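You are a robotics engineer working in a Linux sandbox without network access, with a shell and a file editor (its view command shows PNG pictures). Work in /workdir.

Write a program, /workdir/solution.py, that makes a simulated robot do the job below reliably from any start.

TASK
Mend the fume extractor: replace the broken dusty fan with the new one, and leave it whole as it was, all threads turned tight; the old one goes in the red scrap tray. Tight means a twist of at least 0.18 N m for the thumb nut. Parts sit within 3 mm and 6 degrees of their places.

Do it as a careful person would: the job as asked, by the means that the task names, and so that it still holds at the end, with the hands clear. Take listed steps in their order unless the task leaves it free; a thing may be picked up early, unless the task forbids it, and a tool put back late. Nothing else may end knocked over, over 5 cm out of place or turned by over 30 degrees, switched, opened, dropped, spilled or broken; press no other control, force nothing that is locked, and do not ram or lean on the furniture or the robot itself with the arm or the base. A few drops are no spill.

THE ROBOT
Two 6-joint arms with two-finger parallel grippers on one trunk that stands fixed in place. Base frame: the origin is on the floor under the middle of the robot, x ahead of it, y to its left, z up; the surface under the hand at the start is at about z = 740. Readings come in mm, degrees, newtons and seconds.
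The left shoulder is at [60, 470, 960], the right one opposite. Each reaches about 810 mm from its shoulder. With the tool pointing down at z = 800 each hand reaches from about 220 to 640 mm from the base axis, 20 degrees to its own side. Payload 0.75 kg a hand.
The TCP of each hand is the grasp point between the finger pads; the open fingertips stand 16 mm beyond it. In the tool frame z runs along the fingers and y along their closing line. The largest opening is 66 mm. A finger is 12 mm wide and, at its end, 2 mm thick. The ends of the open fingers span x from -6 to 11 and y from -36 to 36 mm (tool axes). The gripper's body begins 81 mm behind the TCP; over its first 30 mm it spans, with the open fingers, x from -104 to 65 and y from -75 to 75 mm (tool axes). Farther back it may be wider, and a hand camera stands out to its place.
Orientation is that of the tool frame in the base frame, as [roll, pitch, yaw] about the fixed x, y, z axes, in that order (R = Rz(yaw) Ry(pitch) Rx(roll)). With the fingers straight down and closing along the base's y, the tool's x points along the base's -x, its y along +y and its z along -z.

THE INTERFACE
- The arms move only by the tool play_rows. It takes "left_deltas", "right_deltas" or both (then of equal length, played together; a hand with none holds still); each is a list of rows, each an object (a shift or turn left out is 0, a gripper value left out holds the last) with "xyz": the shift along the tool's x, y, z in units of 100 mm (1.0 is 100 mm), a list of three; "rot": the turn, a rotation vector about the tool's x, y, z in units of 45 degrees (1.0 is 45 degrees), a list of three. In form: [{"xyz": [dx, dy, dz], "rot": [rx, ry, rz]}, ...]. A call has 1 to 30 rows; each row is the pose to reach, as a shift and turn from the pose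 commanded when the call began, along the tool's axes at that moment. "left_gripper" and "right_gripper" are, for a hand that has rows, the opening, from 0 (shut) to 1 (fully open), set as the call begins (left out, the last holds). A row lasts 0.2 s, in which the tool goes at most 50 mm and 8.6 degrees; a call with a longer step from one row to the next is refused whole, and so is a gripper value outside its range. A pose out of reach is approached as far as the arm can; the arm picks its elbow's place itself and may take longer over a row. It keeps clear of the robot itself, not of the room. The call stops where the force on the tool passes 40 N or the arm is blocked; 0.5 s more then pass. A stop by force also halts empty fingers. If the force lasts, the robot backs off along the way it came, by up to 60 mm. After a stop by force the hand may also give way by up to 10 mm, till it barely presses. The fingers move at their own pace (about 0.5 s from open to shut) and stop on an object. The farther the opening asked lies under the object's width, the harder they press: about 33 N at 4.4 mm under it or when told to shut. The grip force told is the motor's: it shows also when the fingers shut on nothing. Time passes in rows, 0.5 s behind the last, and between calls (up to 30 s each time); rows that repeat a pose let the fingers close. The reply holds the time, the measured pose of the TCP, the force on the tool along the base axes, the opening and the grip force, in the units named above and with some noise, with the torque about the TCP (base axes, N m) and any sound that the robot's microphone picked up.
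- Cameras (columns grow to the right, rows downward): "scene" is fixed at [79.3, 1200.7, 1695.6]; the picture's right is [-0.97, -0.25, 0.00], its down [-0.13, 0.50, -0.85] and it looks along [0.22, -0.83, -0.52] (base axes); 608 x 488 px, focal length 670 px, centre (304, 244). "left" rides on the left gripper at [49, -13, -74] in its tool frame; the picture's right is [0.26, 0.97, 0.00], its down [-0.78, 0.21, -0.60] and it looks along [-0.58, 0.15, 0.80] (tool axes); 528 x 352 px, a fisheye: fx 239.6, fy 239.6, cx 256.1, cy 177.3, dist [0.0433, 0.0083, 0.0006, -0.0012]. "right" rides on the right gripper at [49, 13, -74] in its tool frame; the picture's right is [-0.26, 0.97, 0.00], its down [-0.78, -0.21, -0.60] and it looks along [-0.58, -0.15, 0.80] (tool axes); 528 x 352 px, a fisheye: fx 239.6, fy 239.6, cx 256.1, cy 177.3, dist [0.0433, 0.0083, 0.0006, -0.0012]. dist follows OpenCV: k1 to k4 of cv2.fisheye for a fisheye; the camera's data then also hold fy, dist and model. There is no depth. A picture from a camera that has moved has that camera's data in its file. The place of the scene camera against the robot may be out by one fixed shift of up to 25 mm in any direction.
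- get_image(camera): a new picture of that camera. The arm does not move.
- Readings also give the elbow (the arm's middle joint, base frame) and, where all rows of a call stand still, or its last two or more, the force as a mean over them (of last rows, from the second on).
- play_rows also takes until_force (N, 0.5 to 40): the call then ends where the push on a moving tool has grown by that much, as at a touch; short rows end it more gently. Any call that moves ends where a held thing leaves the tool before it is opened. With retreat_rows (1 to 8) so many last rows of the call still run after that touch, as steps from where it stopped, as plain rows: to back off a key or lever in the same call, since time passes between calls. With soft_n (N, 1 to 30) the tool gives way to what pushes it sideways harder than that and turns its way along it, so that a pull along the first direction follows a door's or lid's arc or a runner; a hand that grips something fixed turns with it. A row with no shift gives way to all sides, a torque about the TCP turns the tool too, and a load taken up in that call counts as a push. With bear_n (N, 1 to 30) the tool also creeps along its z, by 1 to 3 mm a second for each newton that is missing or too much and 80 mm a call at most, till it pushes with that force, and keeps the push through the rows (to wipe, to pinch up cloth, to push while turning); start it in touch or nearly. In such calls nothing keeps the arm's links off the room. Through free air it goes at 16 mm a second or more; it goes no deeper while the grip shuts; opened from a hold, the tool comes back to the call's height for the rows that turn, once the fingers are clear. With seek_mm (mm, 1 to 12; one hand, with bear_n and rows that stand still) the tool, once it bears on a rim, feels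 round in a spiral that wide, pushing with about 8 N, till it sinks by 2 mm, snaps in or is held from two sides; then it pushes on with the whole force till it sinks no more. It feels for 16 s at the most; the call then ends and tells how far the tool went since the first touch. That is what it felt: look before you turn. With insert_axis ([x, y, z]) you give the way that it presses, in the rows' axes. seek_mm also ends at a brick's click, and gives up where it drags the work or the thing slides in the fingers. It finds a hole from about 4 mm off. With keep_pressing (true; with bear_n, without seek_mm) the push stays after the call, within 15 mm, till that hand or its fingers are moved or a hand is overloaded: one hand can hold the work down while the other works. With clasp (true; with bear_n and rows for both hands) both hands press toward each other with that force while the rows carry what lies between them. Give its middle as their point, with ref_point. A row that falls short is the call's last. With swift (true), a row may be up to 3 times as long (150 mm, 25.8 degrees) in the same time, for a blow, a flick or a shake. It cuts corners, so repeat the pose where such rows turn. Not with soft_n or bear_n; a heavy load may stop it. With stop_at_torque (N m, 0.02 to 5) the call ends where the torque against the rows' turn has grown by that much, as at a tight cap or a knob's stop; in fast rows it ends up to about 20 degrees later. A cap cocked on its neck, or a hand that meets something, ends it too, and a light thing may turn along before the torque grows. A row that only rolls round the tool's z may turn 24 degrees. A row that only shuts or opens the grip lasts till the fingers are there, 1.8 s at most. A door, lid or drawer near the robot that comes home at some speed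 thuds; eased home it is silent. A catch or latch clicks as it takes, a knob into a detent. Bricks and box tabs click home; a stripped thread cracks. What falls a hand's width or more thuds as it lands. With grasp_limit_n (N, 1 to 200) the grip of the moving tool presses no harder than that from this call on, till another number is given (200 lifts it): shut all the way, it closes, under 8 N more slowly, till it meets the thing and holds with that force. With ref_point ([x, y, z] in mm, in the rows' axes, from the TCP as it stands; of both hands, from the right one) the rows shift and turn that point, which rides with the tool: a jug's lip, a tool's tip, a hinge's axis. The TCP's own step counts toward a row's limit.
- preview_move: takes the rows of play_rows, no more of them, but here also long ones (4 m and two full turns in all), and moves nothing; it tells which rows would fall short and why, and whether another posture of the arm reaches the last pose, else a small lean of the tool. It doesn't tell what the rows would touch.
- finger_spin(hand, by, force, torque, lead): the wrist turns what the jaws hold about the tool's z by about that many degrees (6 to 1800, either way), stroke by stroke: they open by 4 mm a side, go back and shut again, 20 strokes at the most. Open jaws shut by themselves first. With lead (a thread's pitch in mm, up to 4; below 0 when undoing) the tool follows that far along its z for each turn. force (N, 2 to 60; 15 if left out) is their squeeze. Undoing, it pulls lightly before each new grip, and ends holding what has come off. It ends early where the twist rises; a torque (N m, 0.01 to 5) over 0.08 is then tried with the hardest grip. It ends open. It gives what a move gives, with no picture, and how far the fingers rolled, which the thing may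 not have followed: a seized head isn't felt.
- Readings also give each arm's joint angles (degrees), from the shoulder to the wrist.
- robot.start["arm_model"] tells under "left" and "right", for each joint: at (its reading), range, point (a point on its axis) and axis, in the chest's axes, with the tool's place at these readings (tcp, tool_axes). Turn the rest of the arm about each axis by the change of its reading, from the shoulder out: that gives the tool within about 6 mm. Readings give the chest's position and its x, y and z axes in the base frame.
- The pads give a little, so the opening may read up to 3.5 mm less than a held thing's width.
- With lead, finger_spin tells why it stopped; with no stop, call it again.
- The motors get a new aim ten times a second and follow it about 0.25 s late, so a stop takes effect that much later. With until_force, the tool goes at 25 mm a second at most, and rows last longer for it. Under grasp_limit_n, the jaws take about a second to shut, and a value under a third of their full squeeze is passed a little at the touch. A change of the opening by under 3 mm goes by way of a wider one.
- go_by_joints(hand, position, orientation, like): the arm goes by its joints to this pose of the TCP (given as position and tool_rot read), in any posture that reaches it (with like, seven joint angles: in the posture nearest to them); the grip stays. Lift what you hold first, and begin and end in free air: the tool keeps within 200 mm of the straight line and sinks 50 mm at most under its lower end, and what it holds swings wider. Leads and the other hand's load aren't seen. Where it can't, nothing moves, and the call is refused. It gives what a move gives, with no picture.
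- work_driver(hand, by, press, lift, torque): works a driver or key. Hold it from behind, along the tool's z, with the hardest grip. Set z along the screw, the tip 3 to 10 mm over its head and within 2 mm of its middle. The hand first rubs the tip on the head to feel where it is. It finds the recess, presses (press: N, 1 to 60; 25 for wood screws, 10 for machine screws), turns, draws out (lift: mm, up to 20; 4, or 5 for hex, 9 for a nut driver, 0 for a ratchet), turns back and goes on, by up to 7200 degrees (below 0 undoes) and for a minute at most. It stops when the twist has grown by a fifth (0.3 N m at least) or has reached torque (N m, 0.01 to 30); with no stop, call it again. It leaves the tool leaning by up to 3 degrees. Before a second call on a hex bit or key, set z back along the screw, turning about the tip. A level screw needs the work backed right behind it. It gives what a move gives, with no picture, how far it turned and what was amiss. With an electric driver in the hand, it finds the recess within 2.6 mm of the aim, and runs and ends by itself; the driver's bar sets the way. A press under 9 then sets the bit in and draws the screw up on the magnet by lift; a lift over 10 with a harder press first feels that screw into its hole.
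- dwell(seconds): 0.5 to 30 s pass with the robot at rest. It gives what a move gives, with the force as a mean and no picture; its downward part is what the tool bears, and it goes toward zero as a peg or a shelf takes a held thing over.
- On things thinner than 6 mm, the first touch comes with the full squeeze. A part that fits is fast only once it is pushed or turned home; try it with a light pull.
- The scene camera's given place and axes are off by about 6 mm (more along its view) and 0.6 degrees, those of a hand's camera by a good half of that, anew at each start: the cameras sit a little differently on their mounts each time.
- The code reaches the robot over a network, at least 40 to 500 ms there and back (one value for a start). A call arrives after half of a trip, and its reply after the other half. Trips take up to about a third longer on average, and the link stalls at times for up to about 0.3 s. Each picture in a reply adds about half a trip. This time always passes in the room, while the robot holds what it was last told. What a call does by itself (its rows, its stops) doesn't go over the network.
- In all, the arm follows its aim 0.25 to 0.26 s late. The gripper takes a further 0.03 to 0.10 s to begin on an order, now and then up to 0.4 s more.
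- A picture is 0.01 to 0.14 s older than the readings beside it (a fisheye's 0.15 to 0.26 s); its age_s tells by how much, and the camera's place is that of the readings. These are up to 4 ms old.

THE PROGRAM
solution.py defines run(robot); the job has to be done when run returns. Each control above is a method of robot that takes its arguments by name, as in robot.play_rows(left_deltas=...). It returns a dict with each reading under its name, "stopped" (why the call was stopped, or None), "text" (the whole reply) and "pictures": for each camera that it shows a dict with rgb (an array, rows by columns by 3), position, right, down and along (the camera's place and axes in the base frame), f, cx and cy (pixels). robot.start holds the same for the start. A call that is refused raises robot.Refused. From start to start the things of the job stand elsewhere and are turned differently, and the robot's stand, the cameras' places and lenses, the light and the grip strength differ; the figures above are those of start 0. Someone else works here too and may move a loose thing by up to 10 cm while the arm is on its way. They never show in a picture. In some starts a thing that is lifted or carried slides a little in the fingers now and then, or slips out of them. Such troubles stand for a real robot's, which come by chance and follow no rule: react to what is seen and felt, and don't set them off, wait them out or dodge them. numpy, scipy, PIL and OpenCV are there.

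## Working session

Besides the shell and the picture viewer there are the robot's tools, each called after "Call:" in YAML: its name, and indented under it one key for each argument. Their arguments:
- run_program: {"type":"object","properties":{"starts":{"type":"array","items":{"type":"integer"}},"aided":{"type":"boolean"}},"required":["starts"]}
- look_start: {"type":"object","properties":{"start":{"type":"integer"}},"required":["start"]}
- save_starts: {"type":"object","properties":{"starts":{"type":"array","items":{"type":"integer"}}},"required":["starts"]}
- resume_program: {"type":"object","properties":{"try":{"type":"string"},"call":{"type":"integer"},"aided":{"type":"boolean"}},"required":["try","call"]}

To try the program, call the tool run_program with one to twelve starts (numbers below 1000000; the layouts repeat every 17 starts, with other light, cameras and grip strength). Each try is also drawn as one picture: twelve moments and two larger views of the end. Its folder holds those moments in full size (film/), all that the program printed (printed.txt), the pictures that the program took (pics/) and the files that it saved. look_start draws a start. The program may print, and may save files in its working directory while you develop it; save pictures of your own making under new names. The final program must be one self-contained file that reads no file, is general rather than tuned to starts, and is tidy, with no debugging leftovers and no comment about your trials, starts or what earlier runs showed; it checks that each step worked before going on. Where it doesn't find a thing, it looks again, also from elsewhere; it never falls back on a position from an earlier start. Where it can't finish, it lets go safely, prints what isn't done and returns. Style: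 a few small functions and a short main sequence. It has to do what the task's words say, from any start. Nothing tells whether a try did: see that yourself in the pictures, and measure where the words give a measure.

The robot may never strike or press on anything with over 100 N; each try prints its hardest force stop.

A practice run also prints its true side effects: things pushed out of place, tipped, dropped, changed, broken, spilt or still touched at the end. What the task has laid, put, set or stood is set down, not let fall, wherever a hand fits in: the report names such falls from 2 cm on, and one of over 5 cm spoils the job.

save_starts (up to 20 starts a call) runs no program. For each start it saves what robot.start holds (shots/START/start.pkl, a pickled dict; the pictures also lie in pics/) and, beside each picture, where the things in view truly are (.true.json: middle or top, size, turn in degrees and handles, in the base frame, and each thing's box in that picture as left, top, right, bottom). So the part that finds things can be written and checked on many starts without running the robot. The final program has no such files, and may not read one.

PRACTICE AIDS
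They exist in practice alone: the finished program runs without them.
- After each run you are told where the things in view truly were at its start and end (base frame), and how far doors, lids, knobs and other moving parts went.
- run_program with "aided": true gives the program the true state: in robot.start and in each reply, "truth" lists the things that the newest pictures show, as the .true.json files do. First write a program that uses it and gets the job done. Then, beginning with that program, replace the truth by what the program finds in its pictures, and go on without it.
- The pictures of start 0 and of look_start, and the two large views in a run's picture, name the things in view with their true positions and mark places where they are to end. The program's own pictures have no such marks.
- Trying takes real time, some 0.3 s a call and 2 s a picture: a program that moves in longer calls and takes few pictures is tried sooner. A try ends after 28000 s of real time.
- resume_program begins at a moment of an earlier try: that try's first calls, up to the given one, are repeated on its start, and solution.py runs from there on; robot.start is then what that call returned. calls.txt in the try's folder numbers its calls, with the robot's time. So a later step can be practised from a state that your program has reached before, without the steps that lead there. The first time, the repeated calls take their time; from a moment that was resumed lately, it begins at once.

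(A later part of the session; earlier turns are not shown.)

```bash
cd /workdir; awk -F'[][]' '$2>=425' runs/040_start76/log.txt | cut -c1-170; grep -n "def sightings" -A10 src/e_job.py
```

```text
[426]   >> play_rows ['stopped in row 3 (right hand): the held thing left the tool; the commanded pose is now the measured one']
[427] TROUBLE the filter slipped out of the fingers
[434]   see filter [ 404.87 -577.39  732.49] -176 2 0.39; [ 532.68 -215.79  751.15] 93 5 0.39;
[437]   see filter [ 580.59 -211.33  739.13] 95 6 0.50; [ 574.46 -229.48  753.08] 95 10 0.47;
[440]   see filter [ 582.29 -210.43  724.9 ] 97 14 0.39; [ 581.41 -210.52  727.58] 97 14 0.38;
[443]   see filter [ 313.7  -457.02  700.34] -119 8 0.69; [ 309.92 -477.03  747.84] -122 15 0.68;
[446]   see filter [ 311.2  -453.42  751.57] 150 1 0.54; [ 299.94 -488.48  752.49] 151 2 0.53;
[449]   see filter [ 300.83 -490.64  748.09] 150 0 0.50; [ 304.94 -451.23  747.55] -120 0 0.46;
[452]   see filter [ 301.34 -490.77  747.85] 150 0 0.47; [ 301.5  -490.87  747.77] 150 1 0.47;
[455]   see extractor [ 326.14 -239.32  820.78] -68 0 0.93; [ 326.14 -239.32  820.78] -68 0 0.93;
[455] plan filter 597 0 roll 24.87 -71.07 [ 326.14 -239.32  801.98] yaw -68.0 tilt 0.0
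[456] plan filter 597 0 roll 24.87 -71.07 [ 326.14 -239.32  801.98] yaw -68.0 tilt 0.0
[460]   see filter [ 288.78 -481.03  745.01] 150 5 0.48; [ 301.73 -488.56  744.95] 150 5 0.38;
[460] plan filter 597 0 roll 31.03 -71.07 [ 326.14 -239.32  801.98] yaw -68.0 tilt 0.0
[463]   see filter [ 287.72 -480.84  744.08] 150 5 0.49; [ 287.7  -480.85  743.95] 150 5 0.48;
[464]   >> play_rows ['stopped in row 6 (right hand): the force on the tool passed its limit at 50 N (the readings are from after the stop); the commanded pose is now the
[465] TROUBLE the right hand was stopped: stopped in row 6 (right hand): the force on the tool passed its limit at 50 N (the readings are from after the stop); the comman
[473]   see filter [ 295.99 -482.16  747.78] 150 1 0.47; [ 302.82 -494.91  743.36] 150 1 0.41;
[476]   see extractor [ 325.97 -239.56  820.82] -68 0 0.91; [ 325.97 -239.56  820.82] -68 0 0.91;
[476] plan filter 597 0 roll 26.94 -71.00 [ 325.97 -239.56  802.02] yaw -68.1 tilt 0.0
[477] plan filter 597 0 roll 26.94 -71.00 [ 325.97 -239.56  802.02] yaw -68.1 tilt 0.0
[481]   see filter [ 297.52 -480.36  744.99] 150 5 0.47; [ 304.97 -484.71  744.96] 150 4 0.46;
[482]   >> play_rows ['stopped in row 7 (right hand): the force on the tool passed its limit at 65 N (the readings are from after the stop); the commanded pose is now the
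[483] TROUBLE the right hand was stopped: stopped in row 7 (right hand): the force on the tool passed its limit at 65 N (the readings are from after the stop); the comman
[491]   see filter [ 308.89 -481.7   747.42] 149 1 0.47; [ 305.82 -488.71  744.27] 149 1 0.44;
[494]   see extractor [ 325.91 -239.54  820.7 ] -68 0 0.91; [ 325.91 -239.54  820.7 ] -68 0 0.91;
[494] plan filter 597 0 roll 27.88 -71.07 [ 325.91 -239.54  801.9 ] yaw -68.1 tilt 0.0
[495] plan filter 597 0 roll 27.88 -71.07 [ 325.91 -239.54  801.9 ] yaw -68.1 tilt 0.0
[499]   see filter [ 296.29 -471.65  744.87] 149 5 0.51; [ 302.1  -475.1   745.11] 149 5 0.48;
[499] plan filter 597 0 roll 33.92 -71.07 [ 325.91 -239.54  801.9 ] yaw -68.1 tilt 0.0
[502]   see filter [ 295.54 -471.03  743.89] 150 5 0.49; [ 295.54 -471.03  743.97] 150 5 0.48;
[503]   >> play_rows ['stopped in row 7 (right hand): the force on the tool passed its limit at 73 N (the readings are from after the stop); the commanded pose is now the
[504] TROUBLE the right hand was stopped: stopped in row 7 (right hand): the force on the tool passed its limit at 73 N (the readings are from after the stop); the comman
[512]   see filter [ 304.16 -472.98  747.71] 149 1 0.50; [ 309.46 -484.93  744.46] 149 1 0.44;
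[515]   see extractor [ 325.86 -239.47  820.63] -68 0 0.92; [ 325.86 -239.47  820.63] -68 0 0.92;
[515] plan filter 597 0 roll 30.06 -71.00 [ 325.86 -239.47  801.83] yaw -68.1 tilt 0.0
[516] plan filter 597 0 roll 30.06 -71.00 [ 325.86 -239.47  801.83] yaw -68.1 tilt 0.0
[520]   see filter [ 292.51 -463.15  744.99] 149 5 0.45; [ 305.56 -470.92  745.17] 149 5 0.44;
[520] plan filter 597 0 roll 36.21 -71.00 [ 325.86 -239.47  801.83] yaw -68.1 tilt 0.0
[523]   see filter [ 301.98 -469.04  743.63] 149 5 0.42; [ 292.91 -463.44  743.9 ] 149 5 0.37;
[523] TROUBLE the filter is not where it was
[531]   see filter [ 304.01 -472.99  747.99] 149 1 0.50; [ 290.3  -462.95  748.98] 149 6 0.44;
[534]   see extractor [ 326.09 -239.42  820.86] -68 0 0.92; [ 326.09 -239.42  820.86] -68 0 0.92;
[534] plan filter 597 0 roll 30.02 -71.03 [ 326.09 -239.42  802.06] yaw -68.1 tilt 0.0
[535] plan filter 597 0 roll 30.02 -71.03 [ 326.09 -239.42  802.06] yaw -68.1 tilt 0.0
[539]   see filter [ 299.76 -467.19  745.1 ] 149 5 0.51; [ 294.87 -475.04  743.18] 149 3 0.42;
[540]   >> play_rows ['stopped in row 7 (right hand): the force on the tool passed its limit at 43 N (the readings are from after the stop); the commanded pose is now the
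[541] TROUBLE the right hand was stopped: stopped in row 7 (right hand): the force on the tool passed its limit at 43 N (the readings are from after the stop); the comman
[544] cpu 39.94
81:def sightings(bench, view, thing, places, swing=180, spread=np.inf):
82-    """The poses at which the view shows the thing, the clearest first, around the places (pose, radius)."""
83-    spread = np.minimum(spread, thing.shape.spread)
84-    matches = [match for place in places for match in view.matches(thing.shape, *place, swing, spread)]
85-    note("  see", thing.name, *[f"{T[:3, 3]} {yaw_of(T):.0f} {tilt_of(T):.0f} {q:.2f};" for T, q in sorted(matches, key=lambda m: -m[1])[:2]])  # DEV
86-    return [pose for pose, quality in sorted(matches, key=lambda match: -match[1])
87-            if quality > .45 and pose[2, 3] > bench.table + thing.shape.depth - 25
88-            and all(norm((pose - twin)[:3, 3]) > 20 for twin in twins(bench, thing))]
89-
90-
91-def adopt(thing, poses):
```

```bash
cd /workdir; ls; wc src/*.py; cat src/b_parts.py src/c_vision.py
```

```text
__pycache__
dev
mont.py
pics
runs
shots
show.py
solution.py
src
start0
tile.py
   77   202  1582 src/a_geo.py
  134  1120  7083 src/b_parts.py
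  203  1593 12112 src/c_vision.py
  192  1179 10013 src/d_arm.py
  768  4408 34513 src/e_job.py
   36   115  2062 src/z_dev.py
 1410  8617 67365 total

# An edge model has one row a point: place, outward normal, tangent, sign of the step in tone going
# outward (0: either), and whether it shows only toward the camera (1), only away (-1) or always (0).

def line(a, b, out, sign, n, side=0):
    a, b = np.array(a, float), np.array(b, float)
    rest = np.r_[out, (b - a) / norm(b - a), sign, side]
    return np.c_[a + np.outer((np.arange(n) + .5) / n, b - a), np.tile(rest, (n, 1))]


def box(w, h, sign, x=0, y=0, z=0, side=0, step=4):
    rows = []
    for s in (1, -1):
        u, v = x + s * w / 2, y + s * h / 2
        rows.append(line((x - w / 2, v, z), (x + w / 2, v, z), (0, s, 0), sign, max(1, w // step), side))
        rows.append(line((u, y - h / 2, z), (u, y + h / 2, z), (s, 0, 0), sign, max(1, h // step), side))
    return np.vstack(rows)


def ring(r, sign, n, x=0, y=0, z=0, side=0):
    a = np.arange(n) * 2 * np.pi / n
    c, s, o = np.cos(a), np.sin(a), np.zeros(n)
    return np.c_[x + r * c, y + r * s, z + o, c, s, o, -s, c, o, o + sign, o + side]


def cylinder(r, *heights):
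    return np.vstack([ring(r, 0, int(4 * r), z=z)[:, :3] for z in heights])


def outline(bodies, eye):
    """The edge model of the outline of two convex bodies, as seen from the eye."""
    def seen(points):
        return points @ across / (1 - points @ eye / (eye @ eye))[:, None]

    across, rows = null_space([eye]), []
    hulls = [ConvexHull(seen(body)) for body in bodies]
    for body, hull, other in zip(bodies, hulls, hulls[::-1]):
        own = np.vstack([line(a, b, across @ out, -1, 1 + int(norm(b - a) / 2))
                         for (a, b), out in zip(body[hull.simplices], hull.equations[:, :2])])
        rows.append(own[(seen(own[:, :3]) @ other.equations[:, :2].T + other.equations[:, 2]).max(1) > .5])
    return np.vstack(rows)


@dataclass(eq=False)
class Shape:
    """A kind of part. Its frame lies in the middle of its broad upper face."""
    edges: np.ndarray
    size: tuple = (0, 0)            # of that face
    depth: float = 0.0              # from that face down to the underside
    period: int = 0                 # the turn after which it looks the same (0: round)
    handle: float = 0.0             # width of what the fingers take it by
    hold: float = 0.0               # height of the TCP over the face when it is held
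    entry: float = 0.0              # height over its seat at which it enters the extractor
    grip_step: int = 15             # the turn between two ways to take it
    seat_step: int = 360            # the turn between two ways to put it in
    tone: tuple = (.33, .33, .33)   # weights of red, green and blue that bring its edges out
    colour: tuple = (1, 1, 1)       # weights whose sum is above 0 near its middle
    shiny: bool = False             # whether only the ratio of its colours can be trusted
    spread: tuple = (15, 15, 10, 5, 5, 5)   # how far a first guess at its pose may be corrected
    bodies: tuple = ()              # of a nut: the points of its disc and of its boss
    holes: tuple = ()               # of a nut: edge models that show by their brightness alone
    tilt: float = 0.0               # of a nut: how far its top is tipped over toward x

    @property
    def radius(self):
        return norm(self.size) / 2 if self.period else self.size[0] / 2

    def edges_from(self, eye):
        if self.bodies:
            return outline(self.bodies, eye)
        return self.edges[((eye - self.edges[:, :3]) * self.edges[:, 3:6]).sum(1) * self.edges[:, 10] >= 0]

    def grey(self, rgb):
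        return (70 * np.log(rgb + 8) if self.shiny else rgb) @ np.float32(self.tone)


SLOTS = [box(4, 32, 1, x, y) for x in range(-45, 46, 9) for y in (-32, 32)]
CORNER_HOLES = [ring(2.2, 1, 6, x, y) for x in (-35, 35) for y in (-35, 35)]
GRILLE = Shape(np.vstack([box(142, 122, 0), *SLOTS]), (142, 122), 4, 180, handle=23, hold=20, entry=21)
FILTER = Shape(np.vstack([box(104, 104, -1, side=-1), box(91, 37, 1, y=27), box(91, 37, 1, y=-27)]),
               (104, 104), 10.5, 180, handle=12, hold=18, entry=24.5, grip_step=180)
FILTER_ON_EDGE = Shape(box(104, 10, -1, step=3), (104, 10), 104, 180)
FAN = Shape(np.vstack([box(80, 80, 0, step=3), ring(37.5, 1, 48), *CORNER_HOLES, ring(16.5, -1, 32, z=12),
                       ring(13, 1, 32, z=12)]), (80, 80), 25, 90, handle=33, hold=18, entry=28, seat_step=90)
NEW_FAN = replace(FAN, colour=(-.68, 1, -.68))
NUT = Shape(ring(12.45, -1, 48), (26, 26), 15, 0, handle=24.5, hold=6, entry=10.5, seat_step=30, tone=(0, 1, -1),
            colour=(.5, .5, -1.7), shiny=True, spread=(15, 15, 1, 1, 1, 5),
            bodies=(cylinder(12.47, 0, -9.3), cylinder(6.3, -9.3, -15)))
HELD_NUT = replace(NUT, holes=(ring(2.8, 1, 20),))
TRAY = Shape(np.vstack([box(150, 130, -1, side=-1), box(150, 130, -1, z=-30, side=1)]),
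             (150, 130), 30, 180, tone=(1, -1, 0), colour=(1, -1.6, 0), spread=(15, 15, .02, .02, .02, 5))
# The extractor's frame is that of the grille in its place, also while it is open.
SHUT_HOUSING = replace(GRILLE, depth=81.5)
OPEN_HOUSING = replace(SHUT_HOUSING, tone=(-1, 0, 1), colour=(-1.35, 0, 1),
                       edges=np.vstack([box(142, 122, -1, z=-4.8), box(106, 106, 1, z=-4.8)]))
FILTER_SEAT, FAN_SEAT, STUDS = flat(z=-18.8), flat(z=-43), [flat(x, 0, 15.2) for x in (62, -62)]
STUD_HEIGHT, THREAD_TURNS, THREAD_PITCH = 17, 6, 1.0


def tipped(angle):
    """A nut's turn about the middle of its disc."""
    return flat(z=-4.65) @ pitch(angle) @ flat(z=4.65)


def lying_nut(tilt):
    bodies = tuple(carry(tipped(tilt), body) for body in NUT.bodies)
    depth = -np.vstack(bodies)[:, 2].min()
    return replace(NUT, bodies=bodies, tilt=tilt, depth=depth, hold=max(NUT.hold, 20.5 - depth), grip_step=180,
                   spread=(15, 15, .02, 1, 1, 5))


# A nut can rest upright, on the edges of its boss and its disc, on its rim, or upside down.
NUT_RESTS = [NUT, lying_nut(43), lying_nut(90), replace(lying_nut(180), grip_step=15)]


def fingers(opening):
    rows = []
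    for s in (1, -1):
        def at(x, y, z):
            return x, s * (opening / 2 + y), z
        rows += [line(at(-3.5, .58, 10), at(-20.1, 5.22, -35), (0, -s, 0), 1, 20),
                 line(at(-2.4, .1, 15.9), at(3.6, -.1, 16.1), (0, -s, 0), 1, 6),
                 line(at(9, 3.61, 13), at(13.25, 12.63, -8), (1, 0, 0), 1, 16)]
    return Shape(np.vstack(rows))


FINGER_HULLS = ([(-3.5, 0, 16), (4, 0, 16), (9, 3, 16), (15, 17, -18), (-20, 5, -35), (-36, 8, -76), (0, 25, -76)],
                [(15, 14, -16), (16, 31, -20), (20, 42, -38), (0, 80, -76), (-36, 20, -76)])
# Points on the underside of the gripper's body, on its camera, the wrist and the fingers' backs, in the tool's frame.
HAND = np.array([(x, y, -81) for x in np.linspace(-104, 65, 5) for y in (-38, 0, 38)]
                + [(x, y, -81) for x in (-36, 23) for y in (-75, 75)]
                + [(x, y, -58) for x in (45, 85) for y in (-30, 30)] + list(cylinder(55, -230)[::20])
                + [(x, y * (26 + .45 * h), 16 - h) for x in (-10, 10) for y in (-1, 1) for h in (0, 30, 60)])


GRID = np.moveaxis(np.mgrid[140:700:4, -900:300:4], 0, -1).astype(float)     # places on the table


def distances(T):
    return norm(GRID - T[:2, 3], axis=2)


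def peak(values):
    return GRID[np.unravel_index(values.argmax(), values.shape)]


class View:
    """A picture of a hand camera, with the camera's pose and what hides the room in it."""

    def __init__(self, picture, pose):
        self.picture, self.pose = picture, pose
        self.rgb = cv2.GaussianBlur(picture["rgb"].astype(np.float32), (0, 0), .7)
        v, u = np.indices(self.rgb.shape[:2])
        self.clear = (np.hypot(u - picture["cx"], v - picture["cy"]) < 1.1 * picture["f"]).astype(np.uint8)
        self.clear[:3] = self.clear[-3:] = self.clear[:, :3] = self.clear[:, -3:] = 0

    def pixels(self, points):
        p, (x, y, z) = self.picture, np.moveaxis(carry(inv(self.pose), points), -1, 0)
        r = np.hypot(x, y) + 1e-9
        t = np.arctan2(r, z)
        s = t * np.polyval([*p["dist"][::-1], 1], np.minimum(t * t, 2)) / r
        return np.stack([p["cx"] + p["f"] * s * x, p["cy"] + p["fy"] * s * y], -1)

    def hide(self, corners):
        """Leaves out the part of the picture that the convex body with these corners covers."""
        corners, t = np.array(corners), np.linspace(0, 1, 6)[:, None, None, None]
        uv = self.pixels((t * corners + (1 - t) * corners[:, None]).reshape(-1, 3))
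        hull = cv2.convexHull(np.round(uv).astype(np.int32))
        cv2.fillConvexPoly(self.clear, hull, 0)
        cv2.polylines(self.clear, [hull], True, 0, 5)

    def hide_fingers(self, tool, opening):
        """Leaves out the fingers, and uses their grey to take the light's colour out of the picture."""
        before = self.clear.copy()
        for hull in FINGER_HULLS:
            for side in (1, -1):
                self.hide(carry(tool, (hull + np.array([0, opening / 2, 0])) * [1, side, 1]))
        tint = np.median(self.rgb[before > self.clear], axis=0)
        self.rgb *= tint[1] / tint

    def from_above(self, xy, z):
        """The colours at these places of a level plane, and where they are in view."""
        uv = self.pixels(np.dstack([xy, np.full(xy.shape[:2], z)])).astype(np.float32)
        return cv2.remap(self.rgb, uv, None, cv2.INTER_LINEAR), cv2.remap(self.clear, uv, None, cv2.INTER_NEAREST) > 0

    def edges(self, image, T, model, reach):
        """The strongest edge across each point of the model: pixel, normal, whether found, whether in view."""
        points, out = carry(T, model[:, :3]), model[:, 3:6] @ T[:3, :3].T
        uv = self.pixels(points)
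        normal = (self.pixels(points + .1 * model[:, 6:9] @ T[:3, :3].T) - uv) @ [[0, -1], [1, 0]]
        normal *= (np.sign(((self.pixels(points + .1 * out) - uv) * normal).sum(1)) / norm(normal, axis=1))[:, None]
        steps = np.arange(-reach - 1, reach + 1.01, .5)
        along = uv[:, None] + steps[:, None] * normal[:, None]
        profile = map_coordinates(image, [along[..., 1], along[..., 0]], order=1, mode="nearest")
        slope = profile[:, 2:] - profile[:, :-2]
        slope = np.where(model[:, 9:10] == 0, abs(slope), slope * model[:, 9:10])
        crests = slope[:, 1:-1] * (slope[:, 1:-1] >= np.maximum(slope[:, :-2], slope[:, 2:]))
        k = np.argmax(crests * np.exp(-.35 * (steps[2:-2] / reach) ** 2), 1) + 1
        a, b, c = (slope[np.arange(len(k)), k + i] for i in (-1, 0, 1))
        offset = steps[k + 1] + .5 * np.clip(.5 * (a - c) / np.minimum(a - 2 * b + c, -1e-6), -1, 1)
        shown = map_coordinates(self.clear, uv.T[::-1], order=0) > 0
        return uv + offset[:, None] * normal, normal, shown & (b > 2.5) & (b >= a) & (b >= c), shown

    def fit(self, shape, guess, spread, reaches=(6, 4, 3, 2), pivot=np.eye(4)):
        """The pose near the guess that lays the shape on the picture's edges, and the share of its points that
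        then lie on one. The spread is in mm and degrees, along and about the axes of the pivot in the shape."""
        model, v = shape.edges_from(carry(inv(guess), self.pose[:3, 3])), np.zeros(7)
        parts = [(shape.grey(self.rgb), model)] + [(70 * np.log(self.rgb[..., 0] + 8), hole) for hole in shape.holes]
        model = np.vstack([model, *shape.holes])
        glare = np.maximum(model[:, 9], 0) if shape.shiny else model[:, 9]      # Bright parts look a little larger.
        prior = np.r_[.5 / np.array(spread[:3]), .5 / np.radians(spread[3:]), 1] ** 2

        def pose(v):
            return guess @ pivot @ frame(turn(v[3:6]), v[:3]) @ inv(pivot)

        def misses(v):
            gap = self.pixels(carry(pose(v), model[found, :3])) - uv[found]
            return (gap * normal[found]).sum(1) + v[6] * glare[found]

        for reach in reaches:
            edges = [self.edges(image, pose(v), part, reach) for image, part in parts]
            uv, normal, found, shown = map(np.concatenate, zip(*edges))
            if found.sum() < 12:
                return guess, 0.0
            for _ in range(3):
                r = misses(v)
                J = np.array([(misses(v + d) - r) / 1e-4 for d in 1e-4 * np.eye(7)]).T
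                w = 1 / (1 + (r / (.2 * reach)) ** 2)
                v = v - np.linalg.solve(J.T @ (J * w[:, None]) + np.diag(prior), J.T @ (w * r) + prior * v)
        return pose(v), (abs(misses(v)) < (1 if shape.shiny else .7)).sum() / max(shown.sum(), .35 * len(model))

    def candidates(self, shape, near, radius, swing, count):
        """Level poses, within radius and swing of near, at which the picture looks most like the shape."""
        model = shape.edges[shape.edges[:, 2] == shape.edges[0, 2]]
        cell = max(1.0, norm(self.pose[:3, 3] - near[:3, 3]) / 240)
        half, span = int(shape.radius / cell) + 2, int(radius / cell)
        grid = np.moveaxis(np.mgrid[-span - half:span + half + 1, -span - half:span + half + 1], 0, -1) * cell
        rgb, clear = self.from_above(grid + near[:2, 3], near[2, 3] + model[0, 2])
        gx, gy = np.gradient(shape.grey(rgb))
        strength = np.hypot(gx, gy) + 3
        gx, gy = gx / strength * clear, gy / strength * clear
        field = cv2.GaussianBlur(np.dstack([gx, gy, gx * gx - gy * gy, 2 * gx * gy]).astype(np.float32), (0, 0), .8)
        best, yaws, swing = -1.0, 0.0, min(swing, shape.period / 2)
        for yaw in yaw_of(near) + np.arange(-swing, swing + 1, 3):
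            at = np.round(carry(flat(yaw=yaw), model[:, :3])[:, :2] / cell).astype(int) + half
            (nx, ny, _), sign = carry(flat(yaw=yaw), model[:, 3:6]).T, model[:, 9]
            kernel = np.zeros((2 * half + 1, 2 * half + 1, 4), np.float32)
            either = np.c_[nx * nx - ny * ny, 2 * nx * ny] * (sign == 0)[:, None]
            np.add.at(kernel, tuple(at.T), np.c_[sign * nx, sign * ny, either])
            score = cv2.matchTemplate(field, kernel, cv2.TM_CCORR)
            best, yaws = np.maximum(best, score), np.where(score > best, yaw, yaws)
        coloured = np.uint8((rgb @ np.float32(shape.colour) > 5) & clear)
        best *= cv2.dilate(coloured, np.ones((half + 2, half + 2)))[half:-half, half:-half]
        poses = []
        while len(poses) < count and best.max() > 0:
            i, j = np.unravel_index(best.argmax(), best.shape)
            poses.append(flat(*near[:3, 3] + np.array([i - span, j - span, 0]) * cell, yaws[i, j]))
            cv2.circle(best, (int(j), int(i)), int(5 / cell) + 1, -1, -1)
        return poses

    def matches(self, shape, near, radius, swing, spread):
        """Poses of the shape around near, each with its quality."""
        guesses = [level(near), *self.candidates(shape, near, radius, swing, 6)]
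        if tilt_of(near) > 4 and not shape.bodies:
            guesses.append(near)
        return [self.fit(shape, T, spread, (4, 3, 2, 2)) for T in guesses]

    def silhouette(self, shape):
        """The shift at which a dark shape stands out best from what is behind it, and the quality of the fit."""
        shifts, shade = np.array(list(product(np.arange(-18, 19, 1.5), repeat=3))), np.log(self.rgb.mean(2) + 8)
        points, out = shifts[:, None] + shape.edges[:, :3], 1.2 * shape.edges[:, 3:6]
        outer, inner = (map_coordinates(shade, self.pixels(side).T[::-1], order=1)
                        for side in (points + out, points - out))
        return self.fit(shape, flat(*shifts[np.clip(outer - inner, 0, .7).sum(0).argmax()]), (4, 4, 4, .1, .1, .1))

    def brass(self, z):
        """How much yellower than their surroundings the places of GRID look at this height."""
        rgb, clear = self.from_above(GRID, z)
        tone = cv2.blur(70 * np.log((rgb[..., :2].min(2) + 8) / (rgb[..., 2] + 8)), (3, 3))
        return (tone - median_filter(tone, 13)) * clear * (rgb @ np.float32(NUT.colour) > 0)

    def likeness(self, shape, T):
        """How well a nut's outline and dark hole fit the picture, at the pose shifted by -10 to 10 mm each way."""
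        def shadow(*bodies):
            image = np.zeros((204, 204), np.float32)
            for body in bodies:
                rays = carry(axis, body) - eye
                places = eye + rays * (z - eye[2]) / rays[:, 2:] - T[:3, 3]
                cv2.fillConvexPoly(image, cv2.convexHull(np.int32(102 + 4 * places[:, 1::-1])), 1)
            return cv2.GaussianBlur(cv2.resize(image, (51, 51), interpolation=cv2.INTER_AREA), (0, 0), 1.3)

        eye, axis, z = self.pose[:3, 3], T @ tipped(shape.tilt), T[2, 3] - 4.65
        rgb, _ = self.from_above(T[:2, 3] + np.moveaxis(np.mgrid[-35:36, -35:36], 0, -1), z)
        score = cv2.matchTemplate(shape.grey(rgb), shadow(*NUT.bodies), cv2.TM_CCOEFF_NORMED)
        facing = axis[:3, 2] @ (eye - T[:3, 3]) / norm(eye - T[:3, 3])
        if abs(facing) > .25:
            dark = cv2.morphologyEx(np.log(rgb[..., 1] + 8), cv2.MORPH_BLACKHAT, np.ones((11, 11)))
            hole = shadow(cylinder(2.5, 0 if facing > 0 else -NUT.depth))
            score += .07 * cv2.matchTemplate(dark, hole / hole.sum(), cv2.TM_CCORR)
        return cv2.dilate(score, np.ones((3, 3)))

    def unevenness(self, T):
        """How much the tone varies round the hole of a nut that lies flat. Upside down, its boss shows there."""
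        around = np.moveaxis(np.mgrid[-20:21, -20:21], 0, -1)
        shade = np.log(self.from_above(T[:2, 3] + around, T[2, 3])[0][..., 0] + 8)
        dark = cv2.blur(cv2.morphologyEx(shade, cv2.MORPH_BLACKHAT, np.ones((9, 9))), (3, 3))
        dark *= norm(around, axis=2) < 10
        from_hole = norm(around - around.reshape(-1, 2)[dark.argmax()], axis=2)
        return shade[(from_hole > 5) & (from_hole < 10)].std()

    def table_end(self):
        """The y up to which the table's wood is seen on the right. The wall stands there."""
        rgb, clear = self.from_above(GRID, TABLE)
        wood = clear & (rgb[..., 0] > 1.25 * rgb[..., 2])
        return min(GRID[0, wood.sum(0) > 25, 1], default=self.pose[1, 3] - 100)

    def clutter(self, z):
        """Which places of the table are well in view, and which of those are not bare."""
        rgb, clear = self.from_above(GRID, z)
        clear &= distances(flat(80) @ self.pose) < 290
        shade = np.log(rgb + 10)
        contrast = cv2.morphologyEx(shade, cv2.MORPH_GRADIENT, np.ones((3, 3)))
        even = clear & (contrast[..., 1] < .18) & (contrast.max(2) < .5)
        bare = even & (abs(shade[..., 1] - np.median(shade[even, 1])) < .55)
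        rough = cv2.morphologyEx(np.uint8(clear & ~bare), cv2.MORPH_OPEN, np.ones((2, 2)))
        _, patches, stats, _ = cv2.connectedComponentsWithStats(rough)
        return clear, (rough > 0) & (stats[patches, cv2.CC_STAT_AREA] > 12)


def room_map(views, z):
    """For each place of GRID: how far around it the table is seen to be bare."""
    seen, cluttered = np.any([view.clutter(z) for view in views], axis=0)
    room = 4 * cv2.distanceTransform(np.pad(np.uint8(seen & ~cluttered), 1), cv2.DIST_L2, 5)[1:-1, 1:-1]
    _, patches = cv2.connectedComponents(np.uint8(room > 16))
    below = np.array([distances(view.pose) < 90 for view in views]).any(0)
    return room * np.isin(patches, patches[below & (patches > 0)])
```

```bash
cd /workdir; cat src/a_geo.py src/d_arm.py
```

```text
"""Replaces the fan of a fume extractor, guided by the hand cameras."""
from contextlib import suppress
from dataclasses import dataclass, replace
from itertools import product

import cv2
import numpy as np
from numpy.linalg import inv, norm
from scipy.linalg import null_space
from scipy.ndimage import map_coordinates, median_filter
from scipy.optimize import least_squares
from scipy.spatial import ConvexHull
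from scipy.spatial.transform import Rotation

TABLE = 740.0
DOWN = np.diag([-1.0, 1, -1, 1])


class Trouble(Exception):
    """A step did not work."""


# Poses are 4 x 4 matrices, in mm; angles are in degrees.

def frame(R, p):
    T = np.eye(4)
    T[:3, :3], T[:3, 3] = R, p
    return T


def turn(radians):
    return cv2.Rodrigues(np.asarray(radians, float))[0]


def rotvec(R):
    return Rotation.from_matrix(R).as_rotvec()


def flat(x=0.0, y=0.0, z=0.0, yaw=0.0):
    return frame(turn([0, 0, np.radians(yaw)]), [x, y, z])


def pitch(angle):
    return frame(turn([0, np.radians(angle), 0]), 0)


def carry(T, points):
    return np.asarray(points, float) @ T[:3, :3].T + T[:3, 3]


def up(T, height):
    return flat(z=height) @ T


def yaw_of(T):
    return np.degrees(np.arctan2(T[1, 0] - T[0, 1], T[0, 0] + T[1, 1]))


def tilt_of(T):
    return np.degrees(np.arccos(min(1, abs(T[2, 2]))))


def angle_of(T):
    return np.degrees(norm(rotvec(T[:3, :3])))


def level(T):
    return flat(*T[:3, 3], yaw_of(T))


def wrap(angle, period=360):
    return (angle + period / 2) % period - period / 2


def apart(A, B):
    return norm(A[:2, 3] - B[:2, 3])


class Arm:
    """One arm with its gripper and camera. Its poses are true ones: the readings plus the joints' offsets."""
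    JOINTS = [0, 1, 3, 4, 5, 6]
    # How far each joint's command must lie from its goal, when it comes from above and from below.
    PLAY = [[-.15, -2.3, -.7, -.1, -.25, -.15], [.15, -.2, .1, .1, .25, .15]]

    def __init__(self, robot, hand):
        self.robot, self.hand = robot, hand
        model, chest = robot.start["arm_model"][hand], np.array(robot.start["chest position"])
        zero, points, axes = (np.array(model[k])[self.JOINTS] for k in ("at", "point", "axis"))
        # The left arm's joints are counted in the same sense as those of the right one.
        self.signs = np.array([-1, 1, 1, -1, 1, -1]) if hand == "left" else np.ones(6)
        self.zero, self.points = zero * self.signs, points + chest
        self.axes = axes * (self.signs / norm(axes, axis=1))[:, None]
        self.tool = frame(Rotation.from_matrix(np.transpose(model["tool_axes"])).as_matrix(), model["tcp"] + chest)
        self.shoulder, self.wall = flat(*self.points[1]), -np.inf
        self.offsets, self.play, self.load = np.zeros(6), np.array(self.PLAY), None
        self.read(robot.start)
        self.command = self.q + self.play.mean(0)
        self.camera, self.camera_quality = self.find_camera(robot.start["pictures"][hand])

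    def read(self, reply):
        R = Rotation.from_euler("xyz", reply[self.hand + "_tool_rot"], degrees=True).as_matrix()
        angles = np.array(reply[self.hand + "_joint angles"])[self.JOINTS] * self.signs
        self.q = self.solve(frame(R, reply[self.hand + "_position"]), angles)
        self.opening, self.stopped = reply[self.hand + "_gripper_width"], reply.get("stopped")
        if "out of reach" in reply.get("text", ""):
            self.stopped = "the pose is out of reach"
        self.twist, self.push = -R[:, 2] @ reply[self.hand + "_wrist_torque"], reply[self.hand + "_force"][2]
        self.reply = reply  # DEV

    def find_camera(self, picture):
        """The camera's true pose on the tool, from the outline of the fingers, and how well that outline fits."""
        axes = Rotation.from_matrix(np.transpose([picture[k] for k in ("right", "down", "along")])).as_matrix()
        view = View(picture, inv(self.chain(self.q)[0]) @ frame(axes, picture["position"]))
        shift, quality = view.silhouette(fingers(self.opening))
        note("mount", self.hand, shift[:3, 3], quality)  # DEV
        return inv(shift) @ view.pose, quality

    def chain(self, q):
        """The tool's pose at these joint angles, and its change with each of them."""
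        T, axes, points = np.eye(4), [], []
        for point, axis, angle in zip(self.points, self.axes, np.radians(q - self.zero)):
            axes.append(T[:3, :3] @ axis)
            points.append(carry(T, point))
            R = turn(axis * angle)
            T = T @ frame(R, point - R @ point)
        T = T @ self.tool
        return T, np.radians(np.c_[np.cross(axes, T[:3, 3] - np.array(points)), axes].T)

    def solve(self, T, q):
        for _ in range(40):
            F, J = self.chain(q)
            step = np.linalg.solve(J, np.r_[T[:3, 3] - F[:3, 3], rotvec(T[:3, :3] @ F[:3, :3].T)])
            q = q + step * min(1, 15 / (abs(step).max() + 1e-9))
            if abs(step).max() < 1e-3:
                break
        return q

    @property
    def pose(self):
        return self.chain(self.q + self.offsets)[0]

    def bearing(self, T):
        x, y = T[:2, 3] - self.shoulder[:2, 3]
        return np.degrees(np.arctan2(y, x))

    def roll_for(self, T):
        return wrap(self.bearing(T @ flat(z=-200)) - yaw_of(T @ DOWN))

    def joints(self, T, near=None):
        if near is None:
            near = np.array([self.bearing(T @ flat(z=-200)), 25, 80, 0, 70, self.roll_for(T)])
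        return self.solve(T, near + self.offsets) - self.offsets

    def reaches(self, T, stretch=597):
        wrist = T @ flat(z=-200)
        return (190 < norm(wrist[:3, 3] - self.shoulder[:3, 3]) < stretch and apart(wrist, self.shoulder) > 130
                and abs(self.bearing(wrist)) < 100 and abs(self.roll_for(T)) < 162
                and carry(T, HAND)[:, 1].min() > self.wall + 10)

    def jump(self, T):
        """Goes through free air by the joints."""
        command = self.joints(T) + self.play.mean(0)
        F = self.chain(command)[0]
        self.read(self.robot.go_by_joints(
            hand=self.hand, position=F[:3, 3].tolist(), like=np.insert(command * self.signs, 2, 0).tolist(),
            orientation=Rotation.from_matrix(F[:3, :3]).as_euler("xyz", degrees=True).tolist()))
        self.command = command

    def reset(self):
        """Forgets what was learnt of the joints' play, which a blocked move spoils."""
        self.play = np.array(self.PLAY)
        self.jump(self.pose)

    def play_rows(self, rows, command, opening=None, **options):
        """Plays rows that end at this joint command. Raises Trouble if the load is lost."""
        if opening is not None:
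            options[self.hand + "_gripper"] = min(1, opening / 66)
        self.read(self.robot.play_rows(**{self.hand + "_deltas": rows}, **options))
        self.command = command
        if reason := self.stopped:
            self.jump(self.pose)    # A stop shifts the robot's own command; this makes it known again.
            self.stopped = reason
        if self.load and self.opening < self.load.shape.handle - 6:
            thing, self.load = self.load, None
            thing.pose, thing.lost = self.pose @ inv(thing.grasp), True
            raise Trouble(f"the {thing.name} slipped out of the fingers")

    def rows(self, commands, **options):
        """Plays a list of joint commands, till its end or a stop."""
        path = []
        for a, b in zip([self.command, *commands], commands):
            S = inv(self.chain(a)[0]) @ self.chain(b)[0]
            path += list(np.linspace(a, b, int(max(norm(S[:3, 3]) / 45, angle_of(S) / 8)) + 2)[1:])
        for i in range(0, len(path), 26):
            back, part = inv(self.chain(self.command)[0]), path[i:i + 26]
            steps = [back @ self.chain(q)[0] for q in part]
            self.play_rows([{"xyz": (S[:3, 3] / 100).tolist(), "rot": (rotvec(S[:3, :3]) * 4 / np.pi).tolist()}
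                            for S in steps], part[-1], **options)
            if self.stopped:
                break

    def follow(self, poses, learn=False, **options):
        """Goes through the poses, with each joint's play taken up on the side that it moves to."""
        start, lead, commands, way, travel = self.q, self.command - self.q, [], np.zeros(6), np.zeros(6)
        q = start
        for T, near in poses:
            change = self.joints(T, q if near is None else near) - q
            sign = np.sign(change) * (abs(change) > .02)
            travel = np.where(sign * way < 0, 0, travel) + abs(change)
            way, q = np.where(sign != 0, sign, way), q + change
            lead = np.where(sign > 0, self.play[1], np.where(sign < 0, self.play[0], lead))
            commands.append(q + lead)
        self.rows(commands + commands[-1:], **options)
        if learn and not self.stopped:
            side, j = (way > 0).astype(int), np.arange(6)
            error = self.command - self.q - self.play[side, j]
            telling = (way != 0) & ((abs(self.q - start) > .15) | (travel > 1) | (error * way > 0))
            LAGS.append((self.hand, self.q, way, abs(self.q - start), self.command - self.q, self.load and self.load.name))  # DEV
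            self.play[side, j] += .6 * np.clip(error, -1, 1) * telling

    def move(self, T, step=25, learn=True, **options):
        """Goes along a straight line."""
        A, q0, q1 = self.pose, self.q, self.joints(T)
        swing = abs(q1[5] - q0[5] - q1[0] + q0[0]) + np.degrees(np.arccos(min(1, A[:3, 2] @ T[:3, 2])))
        count = int(max(norm(T[:3, 3] - A[:3, 3]) / step, swing / 6)) + 1
        poses = []
        for t in np.arange(1, count + 1) / count:
            q = q0 + t * (q1 - q0)
            poses.append((frame(self.chain(q + self.offsets)[0][:3, :3], A[:3, 3] + t * (T[:3, 3] - A[:3, 3])), q))
        self.follow(poses, learn, **options)

    def miss(self, T):
        """How far the tool is off the pose, in mm or degrees, with height counting half."""
        return max(apart(self.pose, T), abs(self.pose - T)[2, 3] / 2, angle_of(self.pose @ inv(T)))

    def go(self, T, within=1.0, step=25):
        """Moves, and corrects till the tool rests at the pose."""
        for _ in range(6):
            if self.miss(T) < within:
                break
            self.move(T, step)
            if self.stopped or self.push > 20:
                raise Trouble(f"the {self.hand} hand was stopped: {self.stopped or 'something is under it'}")
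        if _ > 3: note("  go", _, within, self.pose[:3, 3] - T[:3, 3], self.miss(T))  # DEV

    def spin(self, angle, rate=23, **options):
        """Rolls the wrist: clockwise, as seen from above."""
        count = int(abs(angle) / rate) + 1
        rows = [{"rot": [0, 0, angle * (i + 1) / count / 45]} for i in range(count)]
        self.play_rows(rows, self.command + [0, 0, 0, 0, 0, angle], **options)

    def grip(self, opening):
        self.load = None
        self.rows([self.command] * 4, opening=opening)

    def sink(self):
        """Lets the arm's weight down, so that it follows what it holds rather than lifts it."""
        self.rows([np.r_[self.command[0], self.q[1:3] + self.play[1, 1:3], self.command[3:]]])

    def look(self):
        self.read(self.robot.dwell(seconds=.5))
        picture = self.robot.get_image(camera=self.hand)["pictures"][self.hand]
        if self.camera_quality < .8 and not self.offsets.any():
            self.camera, self.camera_quality = self.find_camera(picture)
        view = View(picture, self.pose @ self.camera)
        view.hide_fingers(self.pose, self.opening)
        keep(self, view)  # DEV
        return view
```

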